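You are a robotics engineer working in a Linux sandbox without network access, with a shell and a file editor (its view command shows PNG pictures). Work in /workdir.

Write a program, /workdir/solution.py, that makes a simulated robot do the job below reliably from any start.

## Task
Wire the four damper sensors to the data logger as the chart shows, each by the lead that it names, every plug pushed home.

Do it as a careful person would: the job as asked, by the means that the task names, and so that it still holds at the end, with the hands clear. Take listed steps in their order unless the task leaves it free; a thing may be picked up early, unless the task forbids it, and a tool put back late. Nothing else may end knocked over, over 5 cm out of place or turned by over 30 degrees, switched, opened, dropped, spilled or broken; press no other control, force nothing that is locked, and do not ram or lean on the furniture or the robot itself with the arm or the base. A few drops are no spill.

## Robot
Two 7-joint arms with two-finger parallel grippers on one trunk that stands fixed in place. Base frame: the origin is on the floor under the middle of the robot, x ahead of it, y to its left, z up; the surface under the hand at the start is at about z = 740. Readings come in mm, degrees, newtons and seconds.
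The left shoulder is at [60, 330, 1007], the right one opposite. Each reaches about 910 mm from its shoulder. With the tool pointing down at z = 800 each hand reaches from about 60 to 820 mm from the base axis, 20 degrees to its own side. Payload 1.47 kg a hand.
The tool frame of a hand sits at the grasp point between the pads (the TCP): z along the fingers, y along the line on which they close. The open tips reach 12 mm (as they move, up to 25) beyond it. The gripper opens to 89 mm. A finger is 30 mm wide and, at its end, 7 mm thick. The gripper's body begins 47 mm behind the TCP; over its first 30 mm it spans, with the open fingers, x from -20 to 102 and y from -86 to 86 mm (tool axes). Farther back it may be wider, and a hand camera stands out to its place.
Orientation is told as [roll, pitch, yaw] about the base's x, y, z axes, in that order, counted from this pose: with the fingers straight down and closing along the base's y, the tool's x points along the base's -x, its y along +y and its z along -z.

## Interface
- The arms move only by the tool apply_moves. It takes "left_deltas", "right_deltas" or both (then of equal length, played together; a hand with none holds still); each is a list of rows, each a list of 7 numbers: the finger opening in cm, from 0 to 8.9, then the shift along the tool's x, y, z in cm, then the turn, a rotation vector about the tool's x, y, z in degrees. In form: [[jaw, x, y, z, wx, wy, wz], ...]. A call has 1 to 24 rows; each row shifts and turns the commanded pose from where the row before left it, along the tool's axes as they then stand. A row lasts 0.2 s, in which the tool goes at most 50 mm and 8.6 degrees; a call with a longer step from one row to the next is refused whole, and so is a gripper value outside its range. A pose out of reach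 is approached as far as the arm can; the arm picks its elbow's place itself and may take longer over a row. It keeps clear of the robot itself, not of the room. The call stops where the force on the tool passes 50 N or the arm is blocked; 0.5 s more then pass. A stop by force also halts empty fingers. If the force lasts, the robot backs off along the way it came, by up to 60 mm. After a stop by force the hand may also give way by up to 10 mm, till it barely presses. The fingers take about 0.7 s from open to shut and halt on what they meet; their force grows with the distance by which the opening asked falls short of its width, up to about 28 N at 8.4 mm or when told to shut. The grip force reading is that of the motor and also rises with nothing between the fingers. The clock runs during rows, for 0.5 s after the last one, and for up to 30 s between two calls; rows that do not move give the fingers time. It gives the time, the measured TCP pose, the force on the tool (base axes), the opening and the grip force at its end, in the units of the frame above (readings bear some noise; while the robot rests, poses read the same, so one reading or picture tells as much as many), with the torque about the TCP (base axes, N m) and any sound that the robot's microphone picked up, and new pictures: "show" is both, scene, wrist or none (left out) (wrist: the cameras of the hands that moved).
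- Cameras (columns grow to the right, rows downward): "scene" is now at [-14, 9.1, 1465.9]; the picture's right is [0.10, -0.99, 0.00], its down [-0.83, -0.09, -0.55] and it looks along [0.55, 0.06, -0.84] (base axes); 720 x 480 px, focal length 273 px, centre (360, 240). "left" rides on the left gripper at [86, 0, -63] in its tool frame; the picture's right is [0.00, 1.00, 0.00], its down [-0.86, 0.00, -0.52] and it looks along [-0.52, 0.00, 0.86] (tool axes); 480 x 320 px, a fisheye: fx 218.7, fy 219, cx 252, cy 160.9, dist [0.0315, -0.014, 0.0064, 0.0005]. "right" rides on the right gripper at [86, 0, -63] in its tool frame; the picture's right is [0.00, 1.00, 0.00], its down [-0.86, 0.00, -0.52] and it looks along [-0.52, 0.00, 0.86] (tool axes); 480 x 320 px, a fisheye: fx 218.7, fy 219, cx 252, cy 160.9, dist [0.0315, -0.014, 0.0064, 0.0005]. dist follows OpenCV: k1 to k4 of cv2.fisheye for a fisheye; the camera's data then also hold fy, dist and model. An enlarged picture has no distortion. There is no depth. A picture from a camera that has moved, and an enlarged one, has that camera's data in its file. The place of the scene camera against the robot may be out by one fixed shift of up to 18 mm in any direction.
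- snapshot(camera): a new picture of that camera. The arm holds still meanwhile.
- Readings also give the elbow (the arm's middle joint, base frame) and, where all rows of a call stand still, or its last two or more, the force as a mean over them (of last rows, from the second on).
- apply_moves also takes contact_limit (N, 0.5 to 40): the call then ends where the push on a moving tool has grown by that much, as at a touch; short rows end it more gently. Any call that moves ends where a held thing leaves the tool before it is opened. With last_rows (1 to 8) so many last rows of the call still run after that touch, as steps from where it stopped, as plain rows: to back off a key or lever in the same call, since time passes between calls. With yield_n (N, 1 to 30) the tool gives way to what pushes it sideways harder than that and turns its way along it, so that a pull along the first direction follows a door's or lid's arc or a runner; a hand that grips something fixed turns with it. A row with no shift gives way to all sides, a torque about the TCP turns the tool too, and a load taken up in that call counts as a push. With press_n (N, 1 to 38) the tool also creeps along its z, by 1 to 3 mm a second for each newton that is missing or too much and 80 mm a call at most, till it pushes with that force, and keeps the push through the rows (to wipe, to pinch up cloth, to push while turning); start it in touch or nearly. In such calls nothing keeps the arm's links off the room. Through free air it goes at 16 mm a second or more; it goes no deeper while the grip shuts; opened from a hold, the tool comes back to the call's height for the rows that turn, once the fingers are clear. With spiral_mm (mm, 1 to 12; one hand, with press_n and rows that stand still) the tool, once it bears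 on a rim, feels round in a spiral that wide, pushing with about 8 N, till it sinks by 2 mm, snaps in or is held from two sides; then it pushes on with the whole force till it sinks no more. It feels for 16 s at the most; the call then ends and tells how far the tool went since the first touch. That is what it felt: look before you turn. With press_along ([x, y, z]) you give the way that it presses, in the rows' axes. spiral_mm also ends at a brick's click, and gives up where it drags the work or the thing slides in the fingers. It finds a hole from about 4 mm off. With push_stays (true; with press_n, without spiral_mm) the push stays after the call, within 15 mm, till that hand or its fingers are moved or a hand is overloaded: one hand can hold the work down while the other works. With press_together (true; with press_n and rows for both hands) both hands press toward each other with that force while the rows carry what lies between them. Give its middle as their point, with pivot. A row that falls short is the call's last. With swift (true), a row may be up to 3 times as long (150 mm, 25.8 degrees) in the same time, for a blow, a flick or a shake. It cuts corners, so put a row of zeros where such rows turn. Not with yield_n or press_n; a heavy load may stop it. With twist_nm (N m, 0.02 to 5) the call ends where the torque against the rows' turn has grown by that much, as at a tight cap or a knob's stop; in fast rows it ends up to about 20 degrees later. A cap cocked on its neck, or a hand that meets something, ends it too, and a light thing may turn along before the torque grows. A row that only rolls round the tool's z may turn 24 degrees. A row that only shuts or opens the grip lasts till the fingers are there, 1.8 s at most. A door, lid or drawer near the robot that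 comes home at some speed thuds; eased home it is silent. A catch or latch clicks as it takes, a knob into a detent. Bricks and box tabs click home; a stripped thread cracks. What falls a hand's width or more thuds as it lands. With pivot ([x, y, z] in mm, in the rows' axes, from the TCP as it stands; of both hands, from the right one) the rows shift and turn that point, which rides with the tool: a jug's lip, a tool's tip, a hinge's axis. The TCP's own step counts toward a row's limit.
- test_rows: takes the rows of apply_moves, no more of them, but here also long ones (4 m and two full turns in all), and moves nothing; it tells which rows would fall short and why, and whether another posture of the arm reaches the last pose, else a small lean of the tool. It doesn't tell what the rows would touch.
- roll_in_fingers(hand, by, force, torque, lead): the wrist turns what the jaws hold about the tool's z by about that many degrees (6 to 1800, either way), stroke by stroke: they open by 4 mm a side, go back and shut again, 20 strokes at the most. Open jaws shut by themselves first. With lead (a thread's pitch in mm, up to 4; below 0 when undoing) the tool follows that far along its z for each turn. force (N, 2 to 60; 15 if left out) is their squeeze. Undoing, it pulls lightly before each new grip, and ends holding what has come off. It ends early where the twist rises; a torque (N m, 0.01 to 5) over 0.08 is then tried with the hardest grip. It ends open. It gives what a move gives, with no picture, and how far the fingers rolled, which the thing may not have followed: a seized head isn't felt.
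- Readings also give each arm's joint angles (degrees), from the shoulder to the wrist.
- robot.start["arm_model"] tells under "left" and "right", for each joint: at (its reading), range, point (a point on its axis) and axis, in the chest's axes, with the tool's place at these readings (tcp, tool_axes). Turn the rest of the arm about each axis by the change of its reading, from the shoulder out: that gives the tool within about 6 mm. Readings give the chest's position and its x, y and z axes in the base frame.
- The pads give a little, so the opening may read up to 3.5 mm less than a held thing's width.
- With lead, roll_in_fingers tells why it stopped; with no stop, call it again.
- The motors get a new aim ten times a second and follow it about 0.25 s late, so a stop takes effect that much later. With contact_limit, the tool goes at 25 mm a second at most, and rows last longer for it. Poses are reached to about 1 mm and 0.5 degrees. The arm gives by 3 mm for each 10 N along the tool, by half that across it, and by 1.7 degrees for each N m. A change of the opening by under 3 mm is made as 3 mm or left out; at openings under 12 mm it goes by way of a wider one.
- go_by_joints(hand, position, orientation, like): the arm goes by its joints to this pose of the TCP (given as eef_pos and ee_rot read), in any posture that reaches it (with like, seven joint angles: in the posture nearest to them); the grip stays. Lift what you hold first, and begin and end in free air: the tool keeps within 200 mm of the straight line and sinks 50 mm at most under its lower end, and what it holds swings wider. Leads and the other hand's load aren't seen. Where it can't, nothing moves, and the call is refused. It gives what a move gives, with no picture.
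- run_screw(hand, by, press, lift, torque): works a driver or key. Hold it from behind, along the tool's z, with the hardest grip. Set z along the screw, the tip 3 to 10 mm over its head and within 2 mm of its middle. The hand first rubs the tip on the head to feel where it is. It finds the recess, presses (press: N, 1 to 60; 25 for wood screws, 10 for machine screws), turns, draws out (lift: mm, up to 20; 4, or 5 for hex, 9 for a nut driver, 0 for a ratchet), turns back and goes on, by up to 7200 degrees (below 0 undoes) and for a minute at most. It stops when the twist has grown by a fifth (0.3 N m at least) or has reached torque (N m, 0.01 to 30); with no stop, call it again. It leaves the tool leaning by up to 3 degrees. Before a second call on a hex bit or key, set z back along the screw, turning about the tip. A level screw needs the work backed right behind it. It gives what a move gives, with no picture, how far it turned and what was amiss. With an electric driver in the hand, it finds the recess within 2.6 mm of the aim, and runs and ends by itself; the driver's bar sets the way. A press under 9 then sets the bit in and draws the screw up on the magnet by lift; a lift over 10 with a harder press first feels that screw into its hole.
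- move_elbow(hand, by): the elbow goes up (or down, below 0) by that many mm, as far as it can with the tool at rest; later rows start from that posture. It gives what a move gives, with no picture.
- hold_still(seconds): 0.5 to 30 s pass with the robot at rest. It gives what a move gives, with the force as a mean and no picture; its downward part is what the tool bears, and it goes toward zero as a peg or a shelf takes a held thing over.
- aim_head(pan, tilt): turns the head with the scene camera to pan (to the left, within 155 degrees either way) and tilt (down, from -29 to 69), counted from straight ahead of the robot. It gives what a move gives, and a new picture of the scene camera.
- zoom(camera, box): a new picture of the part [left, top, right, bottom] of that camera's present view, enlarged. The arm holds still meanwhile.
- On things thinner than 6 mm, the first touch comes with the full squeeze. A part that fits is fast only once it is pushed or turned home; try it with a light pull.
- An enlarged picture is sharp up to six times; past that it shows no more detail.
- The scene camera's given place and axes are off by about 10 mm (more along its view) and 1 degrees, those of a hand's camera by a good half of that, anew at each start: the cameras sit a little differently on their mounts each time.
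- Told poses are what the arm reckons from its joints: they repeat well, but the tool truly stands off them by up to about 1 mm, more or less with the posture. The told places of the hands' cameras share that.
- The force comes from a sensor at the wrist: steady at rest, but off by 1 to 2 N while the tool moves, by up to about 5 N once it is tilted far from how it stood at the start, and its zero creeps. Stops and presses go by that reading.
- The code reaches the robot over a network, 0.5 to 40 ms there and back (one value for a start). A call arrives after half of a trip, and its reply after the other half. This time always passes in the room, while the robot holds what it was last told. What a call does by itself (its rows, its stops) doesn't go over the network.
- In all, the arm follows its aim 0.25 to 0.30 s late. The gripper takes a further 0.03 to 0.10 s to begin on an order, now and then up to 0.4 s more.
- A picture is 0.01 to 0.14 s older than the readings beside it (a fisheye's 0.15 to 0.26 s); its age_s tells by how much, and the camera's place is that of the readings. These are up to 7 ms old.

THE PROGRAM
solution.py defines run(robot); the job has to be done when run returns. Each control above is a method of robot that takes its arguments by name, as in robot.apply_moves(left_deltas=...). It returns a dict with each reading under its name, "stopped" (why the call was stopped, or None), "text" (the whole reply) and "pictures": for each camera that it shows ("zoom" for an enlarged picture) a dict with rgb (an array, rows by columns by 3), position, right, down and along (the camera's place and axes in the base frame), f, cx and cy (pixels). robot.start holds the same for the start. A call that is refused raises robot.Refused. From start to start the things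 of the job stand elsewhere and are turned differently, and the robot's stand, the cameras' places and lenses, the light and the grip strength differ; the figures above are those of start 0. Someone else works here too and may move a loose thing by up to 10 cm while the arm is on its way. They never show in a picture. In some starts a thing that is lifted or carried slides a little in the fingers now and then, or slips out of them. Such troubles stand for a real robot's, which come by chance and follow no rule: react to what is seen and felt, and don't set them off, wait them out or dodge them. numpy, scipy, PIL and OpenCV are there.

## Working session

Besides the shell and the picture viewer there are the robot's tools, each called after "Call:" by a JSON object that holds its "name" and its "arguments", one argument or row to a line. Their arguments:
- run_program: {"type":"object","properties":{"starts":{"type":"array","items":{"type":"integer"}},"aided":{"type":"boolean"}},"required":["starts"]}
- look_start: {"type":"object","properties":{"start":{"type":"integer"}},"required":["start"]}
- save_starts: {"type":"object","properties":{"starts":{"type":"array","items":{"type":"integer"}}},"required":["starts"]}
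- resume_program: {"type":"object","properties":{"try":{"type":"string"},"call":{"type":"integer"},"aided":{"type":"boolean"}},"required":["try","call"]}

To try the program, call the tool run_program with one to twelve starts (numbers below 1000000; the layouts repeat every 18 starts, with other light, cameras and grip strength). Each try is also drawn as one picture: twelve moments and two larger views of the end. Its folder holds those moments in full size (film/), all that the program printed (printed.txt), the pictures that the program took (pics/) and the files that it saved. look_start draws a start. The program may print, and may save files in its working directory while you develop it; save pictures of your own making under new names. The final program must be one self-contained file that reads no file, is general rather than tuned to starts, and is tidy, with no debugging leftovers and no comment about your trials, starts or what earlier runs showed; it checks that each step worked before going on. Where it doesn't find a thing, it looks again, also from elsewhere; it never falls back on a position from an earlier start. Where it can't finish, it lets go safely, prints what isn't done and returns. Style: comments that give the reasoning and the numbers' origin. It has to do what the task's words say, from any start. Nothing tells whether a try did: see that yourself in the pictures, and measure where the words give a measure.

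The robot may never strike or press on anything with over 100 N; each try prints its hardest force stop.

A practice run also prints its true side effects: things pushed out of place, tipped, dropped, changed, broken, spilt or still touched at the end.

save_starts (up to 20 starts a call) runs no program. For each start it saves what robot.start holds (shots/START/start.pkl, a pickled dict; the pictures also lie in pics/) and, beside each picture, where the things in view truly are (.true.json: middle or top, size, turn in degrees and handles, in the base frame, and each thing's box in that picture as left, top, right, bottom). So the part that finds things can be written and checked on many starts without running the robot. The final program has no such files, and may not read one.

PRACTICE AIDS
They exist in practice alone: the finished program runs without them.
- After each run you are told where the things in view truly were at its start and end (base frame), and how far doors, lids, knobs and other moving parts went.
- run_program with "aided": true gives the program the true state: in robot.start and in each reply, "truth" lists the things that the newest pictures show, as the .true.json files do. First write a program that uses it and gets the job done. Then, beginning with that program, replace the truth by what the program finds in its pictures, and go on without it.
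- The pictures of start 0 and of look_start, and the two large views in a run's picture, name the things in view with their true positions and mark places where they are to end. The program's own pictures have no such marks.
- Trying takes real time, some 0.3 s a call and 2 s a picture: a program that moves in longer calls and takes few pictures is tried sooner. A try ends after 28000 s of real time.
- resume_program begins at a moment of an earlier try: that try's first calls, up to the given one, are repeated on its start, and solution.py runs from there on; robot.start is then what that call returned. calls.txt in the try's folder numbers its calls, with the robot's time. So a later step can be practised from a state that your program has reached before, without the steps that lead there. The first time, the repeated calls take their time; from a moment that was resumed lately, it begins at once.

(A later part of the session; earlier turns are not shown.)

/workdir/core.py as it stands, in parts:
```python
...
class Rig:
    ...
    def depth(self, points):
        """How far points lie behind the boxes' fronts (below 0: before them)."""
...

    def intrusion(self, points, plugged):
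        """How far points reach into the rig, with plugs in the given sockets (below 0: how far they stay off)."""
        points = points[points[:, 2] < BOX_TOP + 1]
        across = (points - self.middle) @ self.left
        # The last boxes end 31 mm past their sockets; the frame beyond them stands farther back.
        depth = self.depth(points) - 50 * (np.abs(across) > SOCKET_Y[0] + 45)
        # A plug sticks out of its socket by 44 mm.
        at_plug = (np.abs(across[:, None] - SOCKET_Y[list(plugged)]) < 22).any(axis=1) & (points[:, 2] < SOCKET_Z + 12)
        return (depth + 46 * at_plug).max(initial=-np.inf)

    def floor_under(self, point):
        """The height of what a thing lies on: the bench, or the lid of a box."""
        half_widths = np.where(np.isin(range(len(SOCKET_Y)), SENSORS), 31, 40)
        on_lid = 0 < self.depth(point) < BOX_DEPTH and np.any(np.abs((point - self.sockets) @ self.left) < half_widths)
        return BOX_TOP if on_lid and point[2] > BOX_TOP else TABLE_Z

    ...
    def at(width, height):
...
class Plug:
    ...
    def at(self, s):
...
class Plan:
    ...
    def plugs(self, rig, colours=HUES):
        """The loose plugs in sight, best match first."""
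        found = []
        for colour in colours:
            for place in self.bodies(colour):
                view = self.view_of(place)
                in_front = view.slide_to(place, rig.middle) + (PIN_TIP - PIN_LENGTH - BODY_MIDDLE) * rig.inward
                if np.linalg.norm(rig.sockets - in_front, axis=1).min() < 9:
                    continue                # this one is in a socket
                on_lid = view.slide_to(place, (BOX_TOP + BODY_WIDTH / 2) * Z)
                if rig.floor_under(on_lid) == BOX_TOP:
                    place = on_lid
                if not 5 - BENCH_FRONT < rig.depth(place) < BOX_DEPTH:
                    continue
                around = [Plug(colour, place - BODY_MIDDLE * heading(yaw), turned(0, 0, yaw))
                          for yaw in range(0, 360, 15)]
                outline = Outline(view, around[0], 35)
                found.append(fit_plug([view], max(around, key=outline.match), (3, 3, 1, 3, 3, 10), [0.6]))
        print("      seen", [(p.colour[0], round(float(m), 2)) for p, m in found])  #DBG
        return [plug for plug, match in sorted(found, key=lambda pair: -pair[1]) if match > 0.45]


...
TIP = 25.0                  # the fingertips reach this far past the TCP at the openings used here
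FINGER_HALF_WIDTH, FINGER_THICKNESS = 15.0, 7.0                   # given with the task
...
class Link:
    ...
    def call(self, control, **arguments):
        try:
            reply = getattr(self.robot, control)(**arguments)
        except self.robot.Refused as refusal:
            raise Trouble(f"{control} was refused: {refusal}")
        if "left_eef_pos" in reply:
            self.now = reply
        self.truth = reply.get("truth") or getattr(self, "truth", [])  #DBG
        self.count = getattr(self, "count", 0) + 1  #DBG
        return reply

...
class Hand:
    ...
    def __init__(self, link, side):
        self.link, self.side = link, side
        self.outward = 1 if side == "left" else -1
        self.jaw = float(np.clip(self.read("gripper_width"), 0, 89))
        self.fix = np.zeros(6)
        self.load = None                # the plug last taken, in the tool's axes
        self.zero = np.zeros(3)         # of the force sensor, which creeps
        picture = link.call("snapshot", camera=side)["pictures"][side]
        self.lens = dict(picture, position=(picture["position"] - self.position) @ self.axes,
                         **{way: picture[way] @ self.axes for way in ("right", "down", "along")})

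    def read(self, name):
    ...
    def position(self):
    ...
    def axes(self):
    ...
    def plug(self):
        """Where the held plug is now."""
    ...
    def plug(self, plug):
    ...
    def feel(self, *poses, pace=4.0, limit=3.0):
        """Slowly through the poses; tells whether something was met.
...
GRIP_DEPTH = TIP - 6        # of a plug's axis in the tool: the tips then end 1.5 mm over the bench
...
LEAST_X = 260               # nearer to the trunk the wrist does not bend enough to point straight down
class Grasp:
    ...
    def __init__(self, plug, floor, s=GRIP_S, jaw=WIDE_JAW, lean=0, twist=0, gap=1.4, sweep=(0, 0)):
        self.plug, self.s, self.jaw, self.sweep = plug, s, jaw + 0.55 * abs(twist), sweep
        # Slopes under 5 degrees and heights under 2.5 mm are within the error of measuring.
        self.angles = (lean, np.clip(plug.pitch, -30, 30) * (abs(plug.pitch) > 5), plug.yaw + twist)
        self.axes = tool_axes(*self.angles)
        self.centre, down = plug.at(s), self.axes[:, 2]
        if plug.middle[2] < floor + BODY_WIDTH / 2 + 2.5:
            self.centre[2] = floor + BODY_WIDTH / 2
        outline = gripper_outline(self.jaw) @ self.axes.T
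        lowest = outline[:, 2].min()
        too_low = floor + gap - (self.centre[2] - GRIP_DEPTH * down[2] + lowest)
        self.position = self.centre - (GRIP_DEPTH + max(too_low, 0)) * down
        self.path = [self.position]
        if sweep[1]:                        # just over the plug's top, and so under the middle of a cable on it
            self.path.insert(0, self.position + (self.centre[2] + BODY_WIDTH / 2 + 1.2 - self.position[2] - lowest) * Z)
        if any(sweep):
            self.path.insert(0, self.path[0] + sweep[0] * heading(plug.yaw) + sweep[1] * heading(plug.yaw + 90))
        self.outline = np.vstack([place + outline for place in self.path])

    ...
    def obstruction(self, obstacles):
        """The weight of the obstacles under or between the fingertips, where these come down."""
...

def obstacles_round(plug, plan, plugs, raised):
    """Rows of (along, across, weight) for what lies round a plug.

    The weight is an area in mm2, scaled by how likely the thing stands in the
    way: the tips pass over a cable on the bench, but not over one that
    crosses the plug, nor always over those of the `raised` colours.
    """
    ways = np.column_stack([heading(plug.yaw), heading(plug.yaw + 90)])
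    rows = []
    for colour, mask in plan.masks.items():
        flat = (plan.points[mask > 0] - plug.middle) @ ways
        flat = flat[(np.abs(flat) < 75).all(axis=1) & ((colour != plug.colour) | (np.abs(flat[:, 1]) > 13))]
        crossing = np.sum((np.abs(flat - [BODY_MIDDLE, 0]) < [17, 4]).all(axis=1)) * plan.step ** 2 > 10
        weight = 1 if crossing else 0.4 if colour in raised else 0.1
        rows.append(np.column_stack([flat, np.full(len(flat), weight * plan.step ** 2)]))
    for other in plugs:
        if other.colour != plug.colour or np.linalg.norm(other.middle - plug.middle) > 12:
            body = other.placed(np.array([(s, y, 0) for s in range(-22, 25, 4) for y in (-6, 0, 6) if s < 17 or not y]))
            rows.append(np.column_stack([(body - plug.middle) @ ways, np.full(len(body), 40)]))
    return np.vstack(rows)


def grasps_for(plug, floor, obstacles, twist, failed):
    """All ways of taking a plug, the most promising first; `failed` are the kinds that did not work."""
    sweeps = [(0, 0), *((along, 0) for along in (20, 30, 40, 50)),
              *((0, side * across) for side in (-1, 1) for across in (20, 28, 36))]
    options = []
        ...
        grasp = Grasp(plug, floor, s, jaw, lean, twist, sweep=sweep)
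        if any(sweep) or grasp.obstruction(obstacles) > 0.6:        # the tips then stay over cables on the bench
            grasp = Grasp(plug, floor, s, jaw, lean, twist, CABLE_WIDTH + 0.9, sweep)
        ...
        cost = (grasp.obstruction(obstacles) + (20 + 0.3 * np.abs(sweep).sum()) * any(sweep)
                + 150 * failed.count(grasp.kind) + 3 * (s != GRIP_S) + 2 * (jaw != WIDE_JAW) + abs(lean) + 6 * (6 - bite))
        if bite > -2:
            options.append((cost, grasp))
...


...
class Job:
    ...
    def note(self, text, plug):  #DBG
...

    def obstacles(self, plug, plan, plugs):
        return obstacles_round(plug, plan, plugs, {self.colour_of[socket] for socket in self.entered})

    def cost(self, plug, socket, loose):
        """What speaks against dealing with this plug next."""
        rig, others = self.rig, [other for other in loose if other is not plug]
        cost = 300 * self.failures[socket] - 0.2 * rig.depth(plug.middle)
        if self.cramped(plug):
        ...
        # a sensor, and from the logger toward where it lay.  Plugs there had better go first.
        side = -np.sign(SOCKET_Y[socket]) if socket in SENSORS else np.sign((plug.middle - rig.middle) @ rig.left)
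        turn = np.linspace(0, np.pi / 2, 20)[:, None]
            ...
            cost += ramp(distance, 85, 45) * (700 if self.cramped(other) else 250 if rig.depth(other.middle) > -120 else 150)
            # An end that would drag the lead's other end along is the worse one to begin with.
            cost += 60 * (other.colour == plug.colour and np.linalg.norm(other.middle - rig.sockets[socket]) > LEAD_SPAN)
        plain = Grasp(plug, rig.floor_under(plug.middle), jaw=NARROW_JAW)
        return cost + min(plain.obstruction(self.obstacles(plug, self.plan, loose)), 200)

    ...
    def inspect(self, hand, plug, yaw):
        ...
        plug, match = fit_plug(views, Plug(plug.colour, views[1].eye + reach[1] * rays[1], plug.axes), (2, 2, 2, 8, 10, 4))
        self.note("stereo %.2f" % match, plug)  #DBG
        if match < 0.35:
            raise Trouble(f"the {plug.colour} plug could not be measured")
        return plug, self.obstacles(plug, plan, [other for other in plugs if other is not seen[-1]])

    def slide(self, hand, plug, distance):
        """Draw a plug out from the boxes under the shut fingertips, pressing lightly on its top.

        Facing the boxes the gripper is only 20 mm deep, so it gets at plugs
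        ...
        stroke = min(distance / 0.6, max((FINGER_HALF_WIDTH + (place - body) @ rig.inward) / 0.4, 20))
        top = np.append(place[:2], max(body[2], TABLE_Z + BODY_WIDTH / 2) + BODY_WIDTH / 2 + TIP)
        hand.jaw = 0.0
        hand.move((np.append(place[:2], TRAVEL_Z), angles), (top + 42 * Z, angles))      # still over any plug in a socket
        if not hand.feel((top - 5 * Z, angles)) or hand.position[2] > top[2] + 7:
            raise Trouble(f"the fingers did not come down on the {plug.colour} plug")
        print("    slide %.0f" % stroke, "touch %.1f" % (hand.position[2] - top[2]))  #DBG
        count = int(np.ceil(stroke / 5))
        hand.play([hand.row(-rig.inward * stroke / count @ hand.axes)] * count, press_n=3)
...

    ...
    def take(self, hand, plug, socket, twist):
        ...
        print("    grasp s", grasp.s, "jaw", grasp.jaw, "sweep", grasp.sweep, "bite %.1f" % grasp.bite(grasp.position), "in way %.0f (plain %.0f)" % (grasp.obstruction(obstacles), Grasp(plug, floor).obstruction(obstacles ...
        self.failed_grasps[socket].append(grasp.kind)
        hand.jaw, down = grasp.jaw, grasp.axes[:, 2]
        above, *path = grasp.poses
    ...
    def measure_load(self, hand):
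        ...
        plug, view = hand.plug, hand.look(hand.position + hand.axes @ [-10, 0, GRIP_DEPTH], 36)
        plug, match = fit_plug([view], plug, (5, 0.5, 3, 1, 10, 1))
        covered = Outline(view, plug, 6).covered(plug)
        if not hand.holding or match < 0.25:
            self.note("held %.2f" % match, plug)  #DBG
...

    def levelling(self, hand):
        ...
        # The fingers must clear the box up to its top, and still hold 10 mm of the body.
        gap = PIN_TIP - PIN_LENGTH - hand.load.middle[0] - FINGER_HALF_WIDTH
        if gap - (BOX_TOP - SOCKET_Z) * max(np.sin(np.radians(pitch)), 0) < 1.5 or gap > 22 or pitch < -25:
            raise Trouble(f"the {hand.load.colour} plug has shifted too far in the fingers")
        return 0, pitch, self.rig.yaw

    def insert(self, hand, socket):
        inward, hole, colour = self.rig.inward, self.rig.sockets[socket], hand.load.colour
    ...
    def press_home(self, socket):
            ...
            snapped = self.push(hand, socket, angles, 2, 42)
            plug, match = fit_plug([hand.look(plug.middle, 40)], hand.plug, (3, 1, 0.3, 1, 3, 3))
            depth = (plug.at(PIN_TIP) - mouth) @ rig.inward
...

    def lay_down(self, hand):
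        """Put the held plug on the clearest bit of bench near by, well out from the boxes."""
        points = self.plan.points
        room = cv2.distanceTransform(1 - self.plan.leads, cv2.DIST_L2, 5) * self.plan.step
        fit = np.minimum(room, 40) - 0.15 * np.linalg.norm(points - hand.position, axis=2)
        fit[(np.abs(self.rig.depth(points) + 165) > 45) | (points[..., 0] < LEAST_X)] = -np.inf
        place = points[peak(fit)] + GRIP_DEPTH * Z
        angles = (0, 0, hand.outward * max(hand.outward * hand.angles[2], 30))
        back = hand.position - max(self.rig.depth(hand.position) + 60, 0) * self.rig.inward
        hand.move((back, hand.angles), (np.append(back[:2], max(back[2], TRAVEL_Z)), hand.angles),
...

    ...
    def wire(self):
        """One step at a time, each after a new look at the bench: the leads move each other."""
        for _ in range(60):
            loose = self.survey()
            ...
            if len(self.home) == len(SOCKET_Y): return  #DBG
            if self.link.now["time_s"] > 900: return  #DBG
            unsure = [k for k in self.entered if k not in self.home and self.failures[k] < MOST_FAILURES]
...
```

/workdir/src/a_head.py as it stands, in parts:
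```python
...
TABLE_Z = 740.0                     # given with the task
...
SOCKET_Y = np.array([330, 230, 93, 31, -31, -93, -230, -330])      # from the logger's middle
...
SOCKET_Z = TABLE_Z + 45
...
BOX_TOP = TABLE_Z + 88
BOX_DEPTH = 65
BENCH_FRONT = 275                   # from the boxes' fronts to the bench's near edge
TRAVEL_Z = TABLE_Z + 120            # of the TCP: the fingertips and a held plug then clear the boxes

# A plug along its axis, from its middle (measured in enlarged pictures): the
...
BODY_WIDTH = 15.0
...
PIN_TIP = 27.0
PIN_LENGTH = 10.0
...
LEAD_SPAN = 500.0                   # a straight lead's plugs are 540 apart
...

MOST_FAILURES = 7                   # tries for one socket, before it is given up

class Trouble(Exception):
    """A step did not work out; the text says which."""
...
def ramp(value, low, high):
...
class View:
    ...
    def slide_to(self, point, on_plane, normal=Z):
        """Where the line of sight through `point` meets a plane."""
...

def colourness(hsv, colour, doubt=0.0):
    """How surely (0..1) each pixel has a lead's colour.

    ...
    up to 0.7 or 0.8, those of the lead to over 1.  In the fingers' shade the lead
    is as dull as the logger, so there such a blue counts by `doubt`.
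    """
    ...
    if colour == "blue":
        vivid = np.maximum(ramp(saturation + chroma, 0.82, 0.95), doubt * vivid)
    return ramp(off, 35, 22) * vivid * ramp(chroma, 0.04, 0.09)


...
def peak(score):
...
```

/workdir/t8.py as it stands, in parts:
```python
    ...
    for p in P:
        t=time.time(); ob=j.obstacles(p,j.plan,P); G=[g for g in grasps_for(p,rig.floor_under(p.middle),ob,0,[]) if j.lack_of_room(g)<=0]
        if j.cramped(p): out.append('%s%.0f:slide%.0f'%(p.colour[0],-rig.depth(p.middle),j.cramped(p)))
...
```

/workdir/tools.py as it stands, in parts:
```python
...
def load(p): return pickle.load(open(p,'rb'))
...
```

View /workdir/v/a.png

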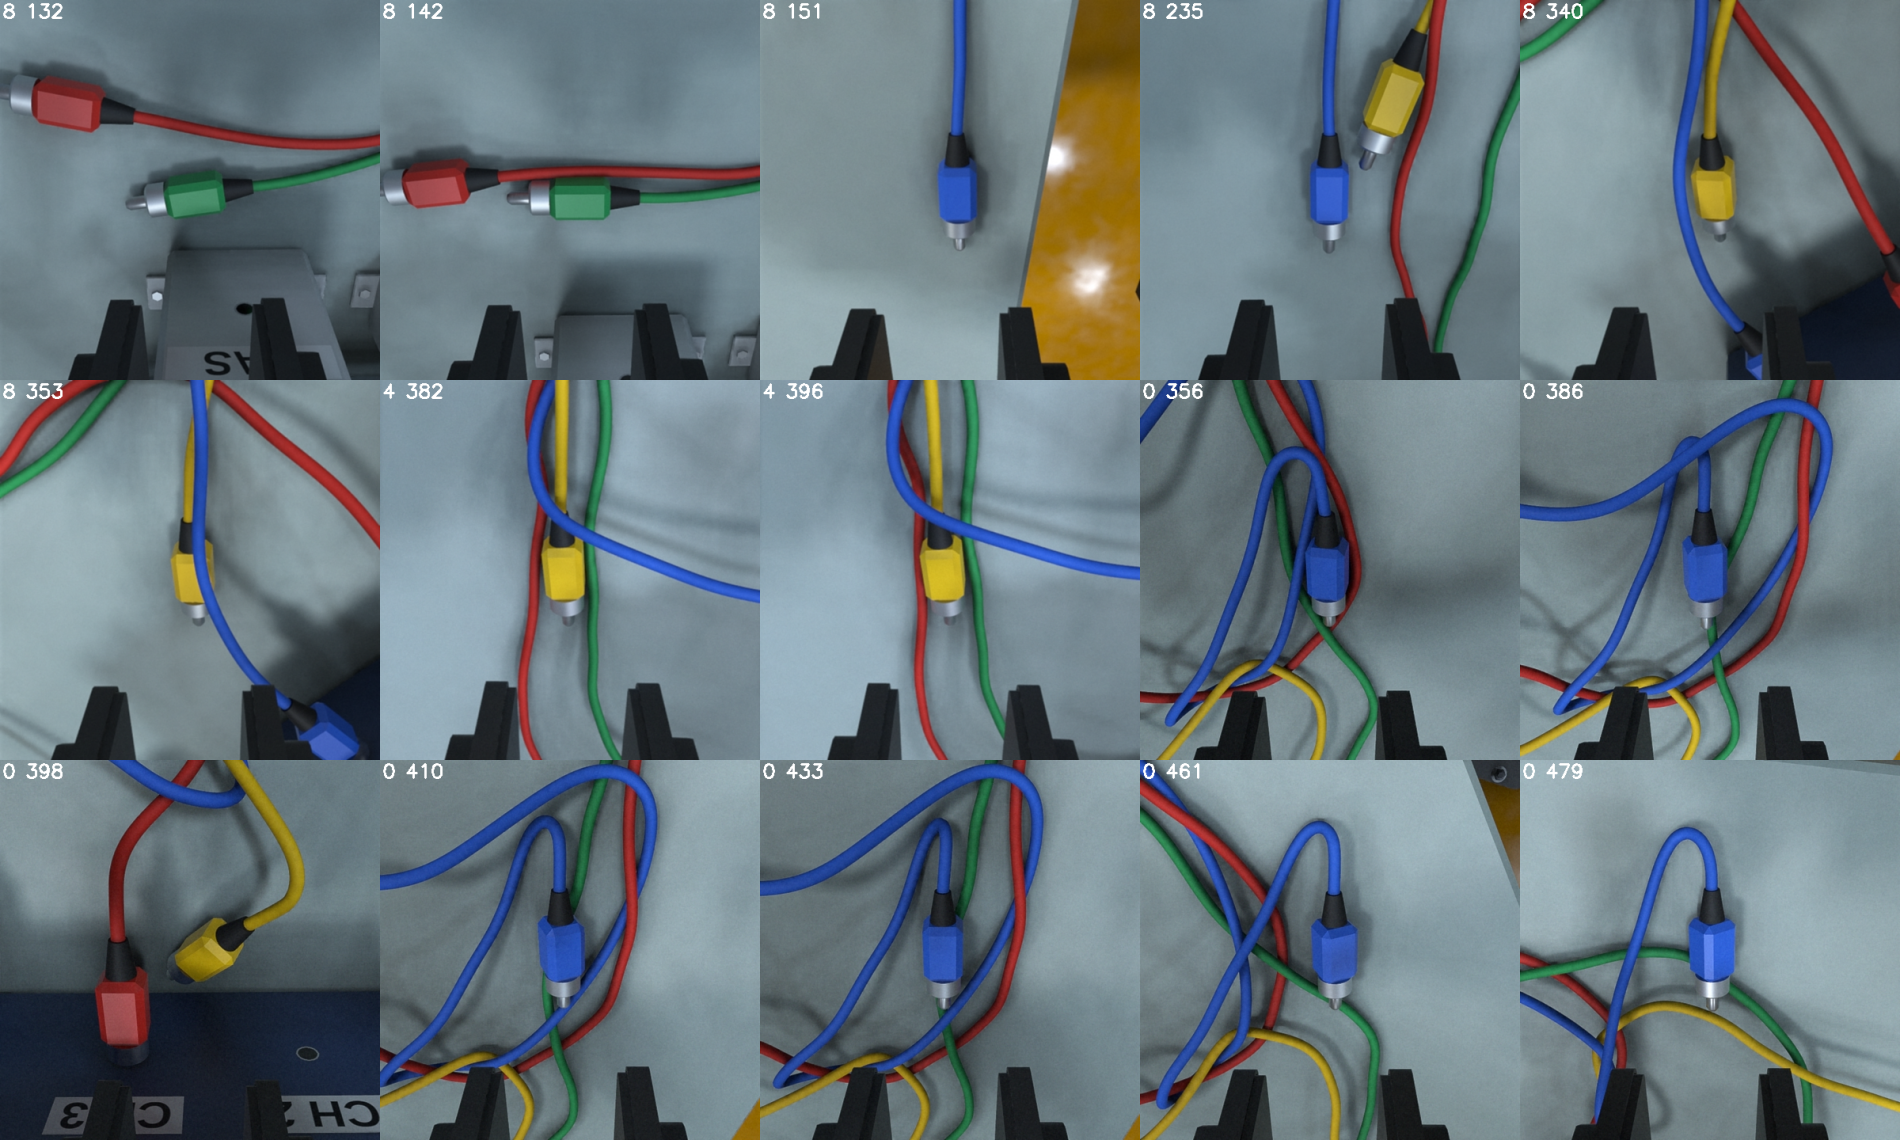

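```bash
cd /workdir; python3 - <<'E'
def edit(p,*pairs):
    s=open(p).read()
    for a,b in pairs:
        assert s.count(a)==1,(p,a,s.count(a))
        s=s.replace(a,b)
    open(p,'w').write(s)
edit('src/a_head.py',
 ("MOST_FAILURES = 7                   # tries","MOST_FAILURES = 10                  # tries"),
 ("BENCH_FRONT = 275                   # from the boxes' fronts to the bench's near edge\n",
  "BENCH_FRONT = 275                   # from the boxes' fronts to the bench's near edge\nBENCH_SIDE = 600                    # from the logger's middle to each end of the bench\n"),
 ("so there such a blue counts by `doubt`.","so where it is `shaded` such a blue counts half."),
 ("doubt=0.0","shaded=False"),("doubt * vivid","0.5 * shaded * vivid"))
s=open('src/c_plug.py').read().replace("doubt=0.0","shaded=False").replace("doubt","shaded"); open('src/c_plug.py','w').write(s)
edit('src/c_plug.py',
 ("                if not 5 - BENCH_FRONT < rig.depth(place) < BOX_DEPTH:\n                    continue\n",
  "                if not rig.on_bench(place):\n                    continue\n"))
edit('src/b_rig.py',
 ('''    def floor_under(self, point):''','''    def across(self, points):
        return (points - self.middle) @ self.left

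    def on_bench(self, point):
        """Whether a plug can lie there: before the boxes or on them, and not half over an edge."""
        return 5 - BENCH_FRONT < self.depth(point) < BOX_DEPTH - 10 and abs(self.across(point)) < BENCH_SIDE - 10

    def floor_under(self, point):'''),
 ("across = (points - self.middle) @ self.left\n        # The last","across = self.across(points)\n        # The last"))
edit('src/d_hand.py',
 ('''        self.truth = reply''','''        if reply.get("stopped") and "touch" not in reply["stopped"]: print("      STOP", control, reply["stopped"][:110])  #DBG
        self.truth = reply'''),
 ("        self.zero = np.zeros(3)  ","        self.grasp = None               # the way it was taken\n        self.zero = np.zeros(3)  "))
edit('src/e_grasp.py',
 ('''        too_low = floor + gap - (self.centre[2] - GRIP_DEPTH * down[2] + lowest)
        self.position = self.centre - (GRIP_DEPTH + max(too_low, 0)) * down
''','''        depth = GRIP_DEPTH - 3              # deeper where the floor allows it, as a height may be 3 mm out
        too_low = floor + gap - (self.centre[2] - depth * down[2] + lowest)
        self.position = self.centre - (depth + max(too_low, 0)) * down
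'''),
 ("def obstacles_round(plug, plan, plugs, raised):","def obstacles_round(plug, plan, plugs):"),
 ('''    way: the tips pass over a cable on the bench, but not over one that
    crosses the plug, nor always over those of the `raised` colours.
''','''    way: the tips stay over a cable beside the plug or press it down, but one
    that crosses the plug would be gripped with it.
'''),
 ("weight = 1 if crossing else 0.4 if colour in raised else 0.1","weight = 1 if crossing else 0.05"),
 ("grasp.obstruction(obstacles) > 0.6:","grasp.obstruction(obstacles) > 0.3:"),
 ("+ abs(lean) + 6 * (6 - bite))","+ abs(lean)\n                + 4 * max(6 - bite, 0))"),
 ("150 * failed.count(grasp.kind)","40 * failed.count(grasp.kind)"))
edit('src/f_job.py',
 ('''    def obstacles(self, plug, plan, plugs):
        return obstacles_round(plug, plan, plugs, {self.colour_of[socket] for socket in self.entered})

''',''),
 ("cost = 300 * self.failures[socket] - 0.2","cost = 30 * self.failures[socket] ** 2 - 0.2"),
 ('''            # An end that would drag the lead's other end along is the worse one to begin with.
            cost += 60 * (other.colour == plug.colour and np.linalg.norm(other.middle - rig.sockets[socket]) > LEAD_SPAN)
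''','''            if other.colour == plug.colour:     # if dragged along, the other end comes to lie under the cables
                cost += 450 * ramp(np.linalg.norm(other.middle - rig.sockets[socket]), LEAD_SPAN - 50, LEAD_SPAN + 100)
'''),
 ("self.obstacles(plug, self.plan, loose)","obstacles_round(plug, self.plan, loose)"),
 ("np.sign((plug.middle - rig.middle) @ rig.left)","np.sign(rig.across(plug.middle))"),
 ('''        self.note("stereo %.2f" % match, plug)  #DBG
        if match < 0.35:
            raise Trouble(f"the {plug.colour} plug could not be measured")
        return plug, self.obstacles(plug, plan, [other for other in plugs if other is not seen[-1]])
''','''        self.note("stereo %.2f" % match, plug)  #DBG
        lowest = self.rig.floor_under(plug.middle) + BODY_WIDTH / 2
        if match < 0.35 or plug.middle[2] < lowest - 15:
            raise Trouble(f"the {plug.colour} plug could not be measured")
        if plug.middle[2] < lowest + 2.5:   # within the error of measuring, it lies flat on its floor
            plug.middle = views[1].slide_to(plug.middle, lowest * Z)
        return plug, obstacles_round(plug, plan, [other for other in plugs if other is not seen[-1]])
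'''),
 ('''        top = np.append(place[:2], max(body[2], TABLE_Z + BODY_WIDTH / 2) + BODY_WIDTH / 2 + TIP)
''','''        flat = np.append(place[:2], TABLE_Z + BODY_WIDTH + TIP)
        top = max(plug.at(-27)[2], plug.at(17)[2]) + BODY_WIDTH / 2 + TIP
'''),
 ('''(top + 42 * Z, angles))      # still over any plug in a socket
        if not hand.feel((top - 5 * Z, angles)) or hand.position[2] > top[2] + 7:''',
  '''(flat + 42 * Z, angles))     # still over any plug in a socket
        if not hand.feel((flat - 5 * Z, angles)) or hand.position[2] > top + 7:'''),
 ('''"touch %.1f" % (hand.position[2] - top[2]))  #DBG
        count = int(np.ceil(stroke / 5))''','''"touch %.1f" % (hand.position[2] - flat[2]))  #DBG
        count = int(np.clip(stroke / 2.5, 1, 24))'''),
 ("        self.failed_grasps[socket].append(grasp.kind)\n        hand.jaw, down = grasp.jaw, grasp.axes[:, 2]",
  "        self.failed_grasps[socket].append(grasp.kind)\n        hand.grasp, hand.jaw, down = grasp, grasp.jaw, grasp.axes[:, 2]"),
 ("(5, 0.5, 3, 1, 10, 1))","(5, 0.5, 3, 1, 10, 1), shaded=True)"),
 ("if not hand.holding or match < 0.25:","if not hand.holding or match < 0.2:"),
 ('''        gap = PIN_TIP - PIN_LENGTH - hand.load.middle[0] - FINGER_HALF_WIDTH
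        if gap - (BOX_TOP - SOCKET_Z) * max(np.sin(np.radians(pitch)), 0) < 1.5 or gap > 22 or pitch < -25:
            raise Trouble(f"the {hand.load.colour} plug has shifted too far in the fingers")
        return 0, pitch, self.rig.yaw
''','''        gap = PIN_TIP - PIN_LENGTH - hand.load.middle[0] - FINGER_HALF_WIDTH
        possible = np.clip(pitch, -25, np.degrees(np.arctan2(gap - 1.5, BOX_TOP - SOCKET_Z)))
        if not 0 < gap < 22 or abs(pitch - possible) > 5:       # the socket's mouth sets 5 degrees right
            raise Trouble(f"the {hand.load.colour} plug has shifted too far in the fingers")
        return 0, possible, self.rig.yaw
'''),
 ("(3, 1, 0.3, 1, 3, 3))","(3, 1, 0.3, 1, 3, 3), shaded=True)"),
 ('''        """Put the held plug on the clearest bit of bench near by, well out from the boxes."""
        points = self.plan.points
        room = cv2.distanceTransform(1 - self.plan.leads, cv2.DIST_L2, 5) * self.plan.step
        fit = np.minimum(room, 40) - 0.15 * np.linalg.norm(points - hand.position, axis=2)
        fit[(np.abs(self.rig.depth(points) + 165) > 45) | (points[..., 0] < LEAST_X)] = -np.inf
        place = points[peak(fit)] + GRIP_DEPTH * Z
        angles = (0, 0, hand.outward * max(hand.outward * hand.angles[2], 30))
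''','''        """Put the held plug on a clear bit of bench near where it was taken, so that its cable falls as it lay."""
        rig, points, colour = self.rig, self.plan.points, hand.load.colour
        others = np.max([mask for other, mask in self.plan.masks.items() if other != colour], axis=0)
        room = cv2.distanceTransform(1 - others, cv2.DIST_L2, 5) * self.plan.step
        # The plugged cables come to lie before the logger, so a place to its side is better.
        fit = (np.minimum(room, 35) - 0.25 * np.linalg.norm(points - hand.grasp.centre, axis=2)
               + 0.3 * np.minimum(np.abs(rig.across(points)), SOCKET_Y[1]))
        barred = (np.abs(rig.depth(points) + 155) > 65) | (points[..., 0] < LEAST_X)
        for socket in self.entered:
            barred |= (self.colour_of[socket] == colour) & (np.linalg.norm(points - rig.sockets[socket], axis=2) > LEAD_SPAN - 50)
        place, angles = points[peak(fit - 1000 * barred)] + GRIP_DEPTH * Z, (0, 0, hand.grasp.angles[2])
        print("    laying at", place.round(), "from", hand.grasp.centre.round())  #DBG
'''),
 ("for _ in range(60):","for _ in range(100):"),
 ("> 900: return","> 1000: return"))
E
./build.sh; python3 names.py core.py; sed -i 's/j.obstacles(p,j.plan,P)/obstacles_round(p,j.plan,P)/' t8.py; python3 t8.py; grep -h "stopped" runs/014_start17/calls.txt | head -3; head -c 1500 runs/014_start17/calls.txt
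```

```text
undefined set()
unknown attrs {'LOOKS', 'setter'}
unused ['run']
0      costs [('r', 4, 12), ('r', 7, 858), ('y', 0, 979), ('y', 3, 53), ('g', 2, 269), ('g', 6, -194), ('b', 1, 741), ('b', 5, 182)]
          y107:s-7 j19 l0 (0, 0) c25 | g27:slide27 | r65:s-11 j19 l0 (0, 0) c5 | b-22:s-7 j19 l0 (0, 0) c12 0.11 0.04
1      costs [('r', 4, 31), ('r', 7, 930), ('y', 0, 673), ('y', 3, 22), ('g', 2, 306), ('g', 6, 64), ('b', 1, 1129), ('b', 5, -195)]
          g32:slide23 | y92:s-7 j26 l0 (0, 0) c18 | b22:slide31 0.11 0.04
2      costs [('r', 4, 21), ('r', 7, 760), ('y', 0, 725), ('y', 3, -196), ('g', 2, -189), ('g', 6, 988), ('b', 1, 947), ('b', 5, 329)]
          y18:slide34 | r82:s-7 j26 l0 (0, 0) c24 | g51:slide2 0.09 0.04
3      costs [('r', 4, 26), ('r', 7, 860), ('y', 0, 1359), ('y', 3, 45), ('g', 2, -194), ('g', 6, -191), ('b', 1, 689), ('b', 5, 719)]
          g30:slide22 | g44:slide9 | y111:s-7 j19 l0 (0, 0) c2 0.10 0.04
4      costs [('r', 4, 17), ('r', 7, 1135), ('y', 0, 1173), ('y', 3, 304), ('g', 2, -194), ('g', 6, -190), ('b', 1, -194), ('b', 5, 15)]
          g26:slide25 | g48:slide10 | b26:slide28 | y24:slide22 | r95:s-7 j26 l0 (0, 0) c18 0.09 0.04
5      costs [('r', 4, -194), ('r', 7, 750), ('y', 0, 520), ('y', 3, 32), ('g', 2, 56), ('g', 6, 299), ('b', 1, 1140), ('b', 5, 206)]
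          g84:s-7 j19 l0 (0, 0) c18 | g64:s-7 j19 l12 (0, 0) c27 | r27:slide30 0.13 0.04
6      costs [('r', 4, 24), ('r', 7, 1174), ('y', 0, -197), ('y', 3, -198), ('g', 2, -195), ('g', 6, -192), ('b', 1, 1701), ('b', 5, 39)]
          y10:slide44 | y8:slide44 | g24:slide29 | g39:slide15 | b138:s-7 j26 l0 (0, 0) c17 0.06 0.04
7      costs [('r', 4, 38), ('r', 7, 816), ('y', 0, 377), ('y', 3, -193), ('g', 2, 168), ('g', 6, 212), ('b', 1, 730), ('b', 5, 736)]
          y32:slide22 0.10 0.04
8      costs [('r', 4, 29), ('r', 7, 1121), ('y', 0, 312), ('y', 3, 50), ('g', 2, -192), ('g', 6, 306), ('b', 1, 541), ('b', 5, 415)]
          g31:slide22 | g36:slide17 0.09 0.04
9      costs [('r', 4, 29), ('r', 7, -192), ('y', 0, -190), ('y', 3, -196), ('g', 2, 315), ('g', 6, -197), ('b', 1, 816), ('b', 5, 391)]
          y49:slide6 | y20:slide34 | g15:slide39 | r40:slide14 0.09 0.05
10      costs [('r', 4, 36), ('r', 7, 787), ('y', 0, 826), ('y', 3, 27), ('g', 2, 161), ('g', 6, -194), ('b', 1, -192), ('b', 5, 258)]
          g60:s-7 j19 l-12 (0, 0) c34 | g27:slide26 | b39:slide6 | y116:s-7 j19 l0 (0, 0) c21 0.08 0.04
11      costs [('r', 4, 27), ('r', 7, -195), ('y', 0, 747), ('y', 3, 22), ('g', 2, -192), ('g', 6, 789), ('b', 1, 1094), ('b', 5, 37)]
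          g36:slide21 | y134:s-7 j19 l0 (0, 0) c2 | r23:slide30 0.07 0.04
12      costs [('r', 4, 45), ('r', 7, 1287), ('y', 0, -193), ('y', 3, -196), ('g', 2, 20), ('g', 6, -193), ('b', 1, 285), ('b', 5, 394)]
          y32:slide25 | g32:slide21 | y16:slide37 0.09 0.04
13      costs [('r', 4, 15), ('r', 7, -192), ('y', 0, 853), ('y', 3, 16), ('g', 2, -191), ('g', 6, 122), ('b', 1, 867), ('b', 5, 663)]
          g41:slide13 | g67:s-7 j19 l0 (0, 0) c24 | r38:slide15 0.08 0.04
14      costs [('r', 4, 30), ('r', 7, 562), ('y', 0, 307), ('y', 3, -194), ('g', 2, -197), ('g', 6, 615), ('b', 1, 858), ('b', 5, 174)]
          g13:slide40 | y35:slide17 | g62:s-7 j19 l12 (0, 0) c27 | r139:s-7 j26 l0 (0, 0) c18 | y28:slide25 0.10 0.04
15      costs [('r', 4, 26), ('r', 7, 1305), ('y', 0, 194), ('y', 3, -194), ('g', 2, 310), ('g', 6, -195), ('b', 1, 1320), ('b', 5, 778)]
          g21:slide33 | g53:slide0 | y65:s-7 j19 l-12 (0, 0) c27 | y28:slide21 | b92:s-7 j19 l0 (0, 0) c21 0.06 0.04
16      costs [('r', 4, 33), ('r', 7, 1101), ('y', 0, 1123), ('y', 3, -195), ('g', 2, 320), ('g', 6, -193), ('b', 1, 431), ('b', 5, 252)]
          b102:s-7 j26 l0 (0, 0) c23 | g32:slide22 | y25:slide23 0.09 0.04
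17      costs [('r', 4, 30), ('r', 7, 1024), ('y', 0, 1335), ('y', 3, 23), ('g', 2, -194), ('g', 6, 373), ('b', 1, 1163), ('b', 5, 190)]
          g25:slide28 0.17 0.04
1 0.1 s snapshot
2 0.1 s snapshot
3 2.4 s apply_moves
4 4.5 s apply_moves
5 5.6 s aim_head
6 5.6 s zoom
7 5.7 s zoom
8 5.7 s zoom
9 5.8 s zoom
10 7.0 s zoom
11 13.7 s apply_moves
12 13.7 s zoom
13 14.9 s apply_moves
14 14.9 s zoom
15 16.1 s apply_moves
16 16.1 s zoom
17 17.4 s apply_moves
18 17.4 s zoom
19 20.6 s apply_moves
20 22.7 s apply_moves
21 22.7 s zoom
22 23.9 s apply_moves
23 23.9 s zoom
24 25.1 s apply_moves
25 25.1 s zoom
26 26.3 s apply_moves
27 26.3 s zoom
28 29.3 s apply_moves
29 29.4 s zoom
30 29.4 s zoom
31 33.8 s apply_moves
32 33.8 s zoom
33 35.3 s apply_moves
34 35.3 s zoom
35 37.2 s apply_moves
36 40.4 s apply_moves
37 42.7 s apply_moves
38 43.7 s apply_moves
39 45.2 s apply_moves
40 45.2 s zoom
41 46.8 s apply_moves
42 46.8 s zoom
43 48.8 s apply_moves
44 52.0 s apply_moves
45 53.2 s apply_moves
46 54.2 s apply_moves
47 55.7 s apply_moves
48 55.7 s zoom
49 57.4 s apply_moves
50 57.4 s zoom
51 61.1 s apply_moves
52 61.1 s zoom
53 61.1 s zoom
54 62.7 s test_rows
55 64.9 s apply_moves
56 64.9 s zoom
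57 66.6 s apply_moves
58 66.6 s zoom
59 67.5 s test_rows
60 68.7 s apply_moves
61 70.6 s apply_moves
62 71.6 s apply_moves
63 73.3 s apply_moves
64 73.4 s zoom
65 76.9 s apply_moves
66 78.4 s apply_moves
67 80.1 s apply_moves
68 80.8 s apply_moves
69 80.9 s zoom
70 82.0 s apply_moves
71 83.0 s apply_moves
72 83.7 s apply_moves
73 84.5 s apply_moves
74 85.2 s apply_moves
75 86.0 s apply_moves
76 86.7 s apply_moves
77 87.5 s apply_moves
78 88.2 s apply_moves
79 89
```

```bash
cd /workdir; cp core.py solution.py; nproc
```

```text
2
```

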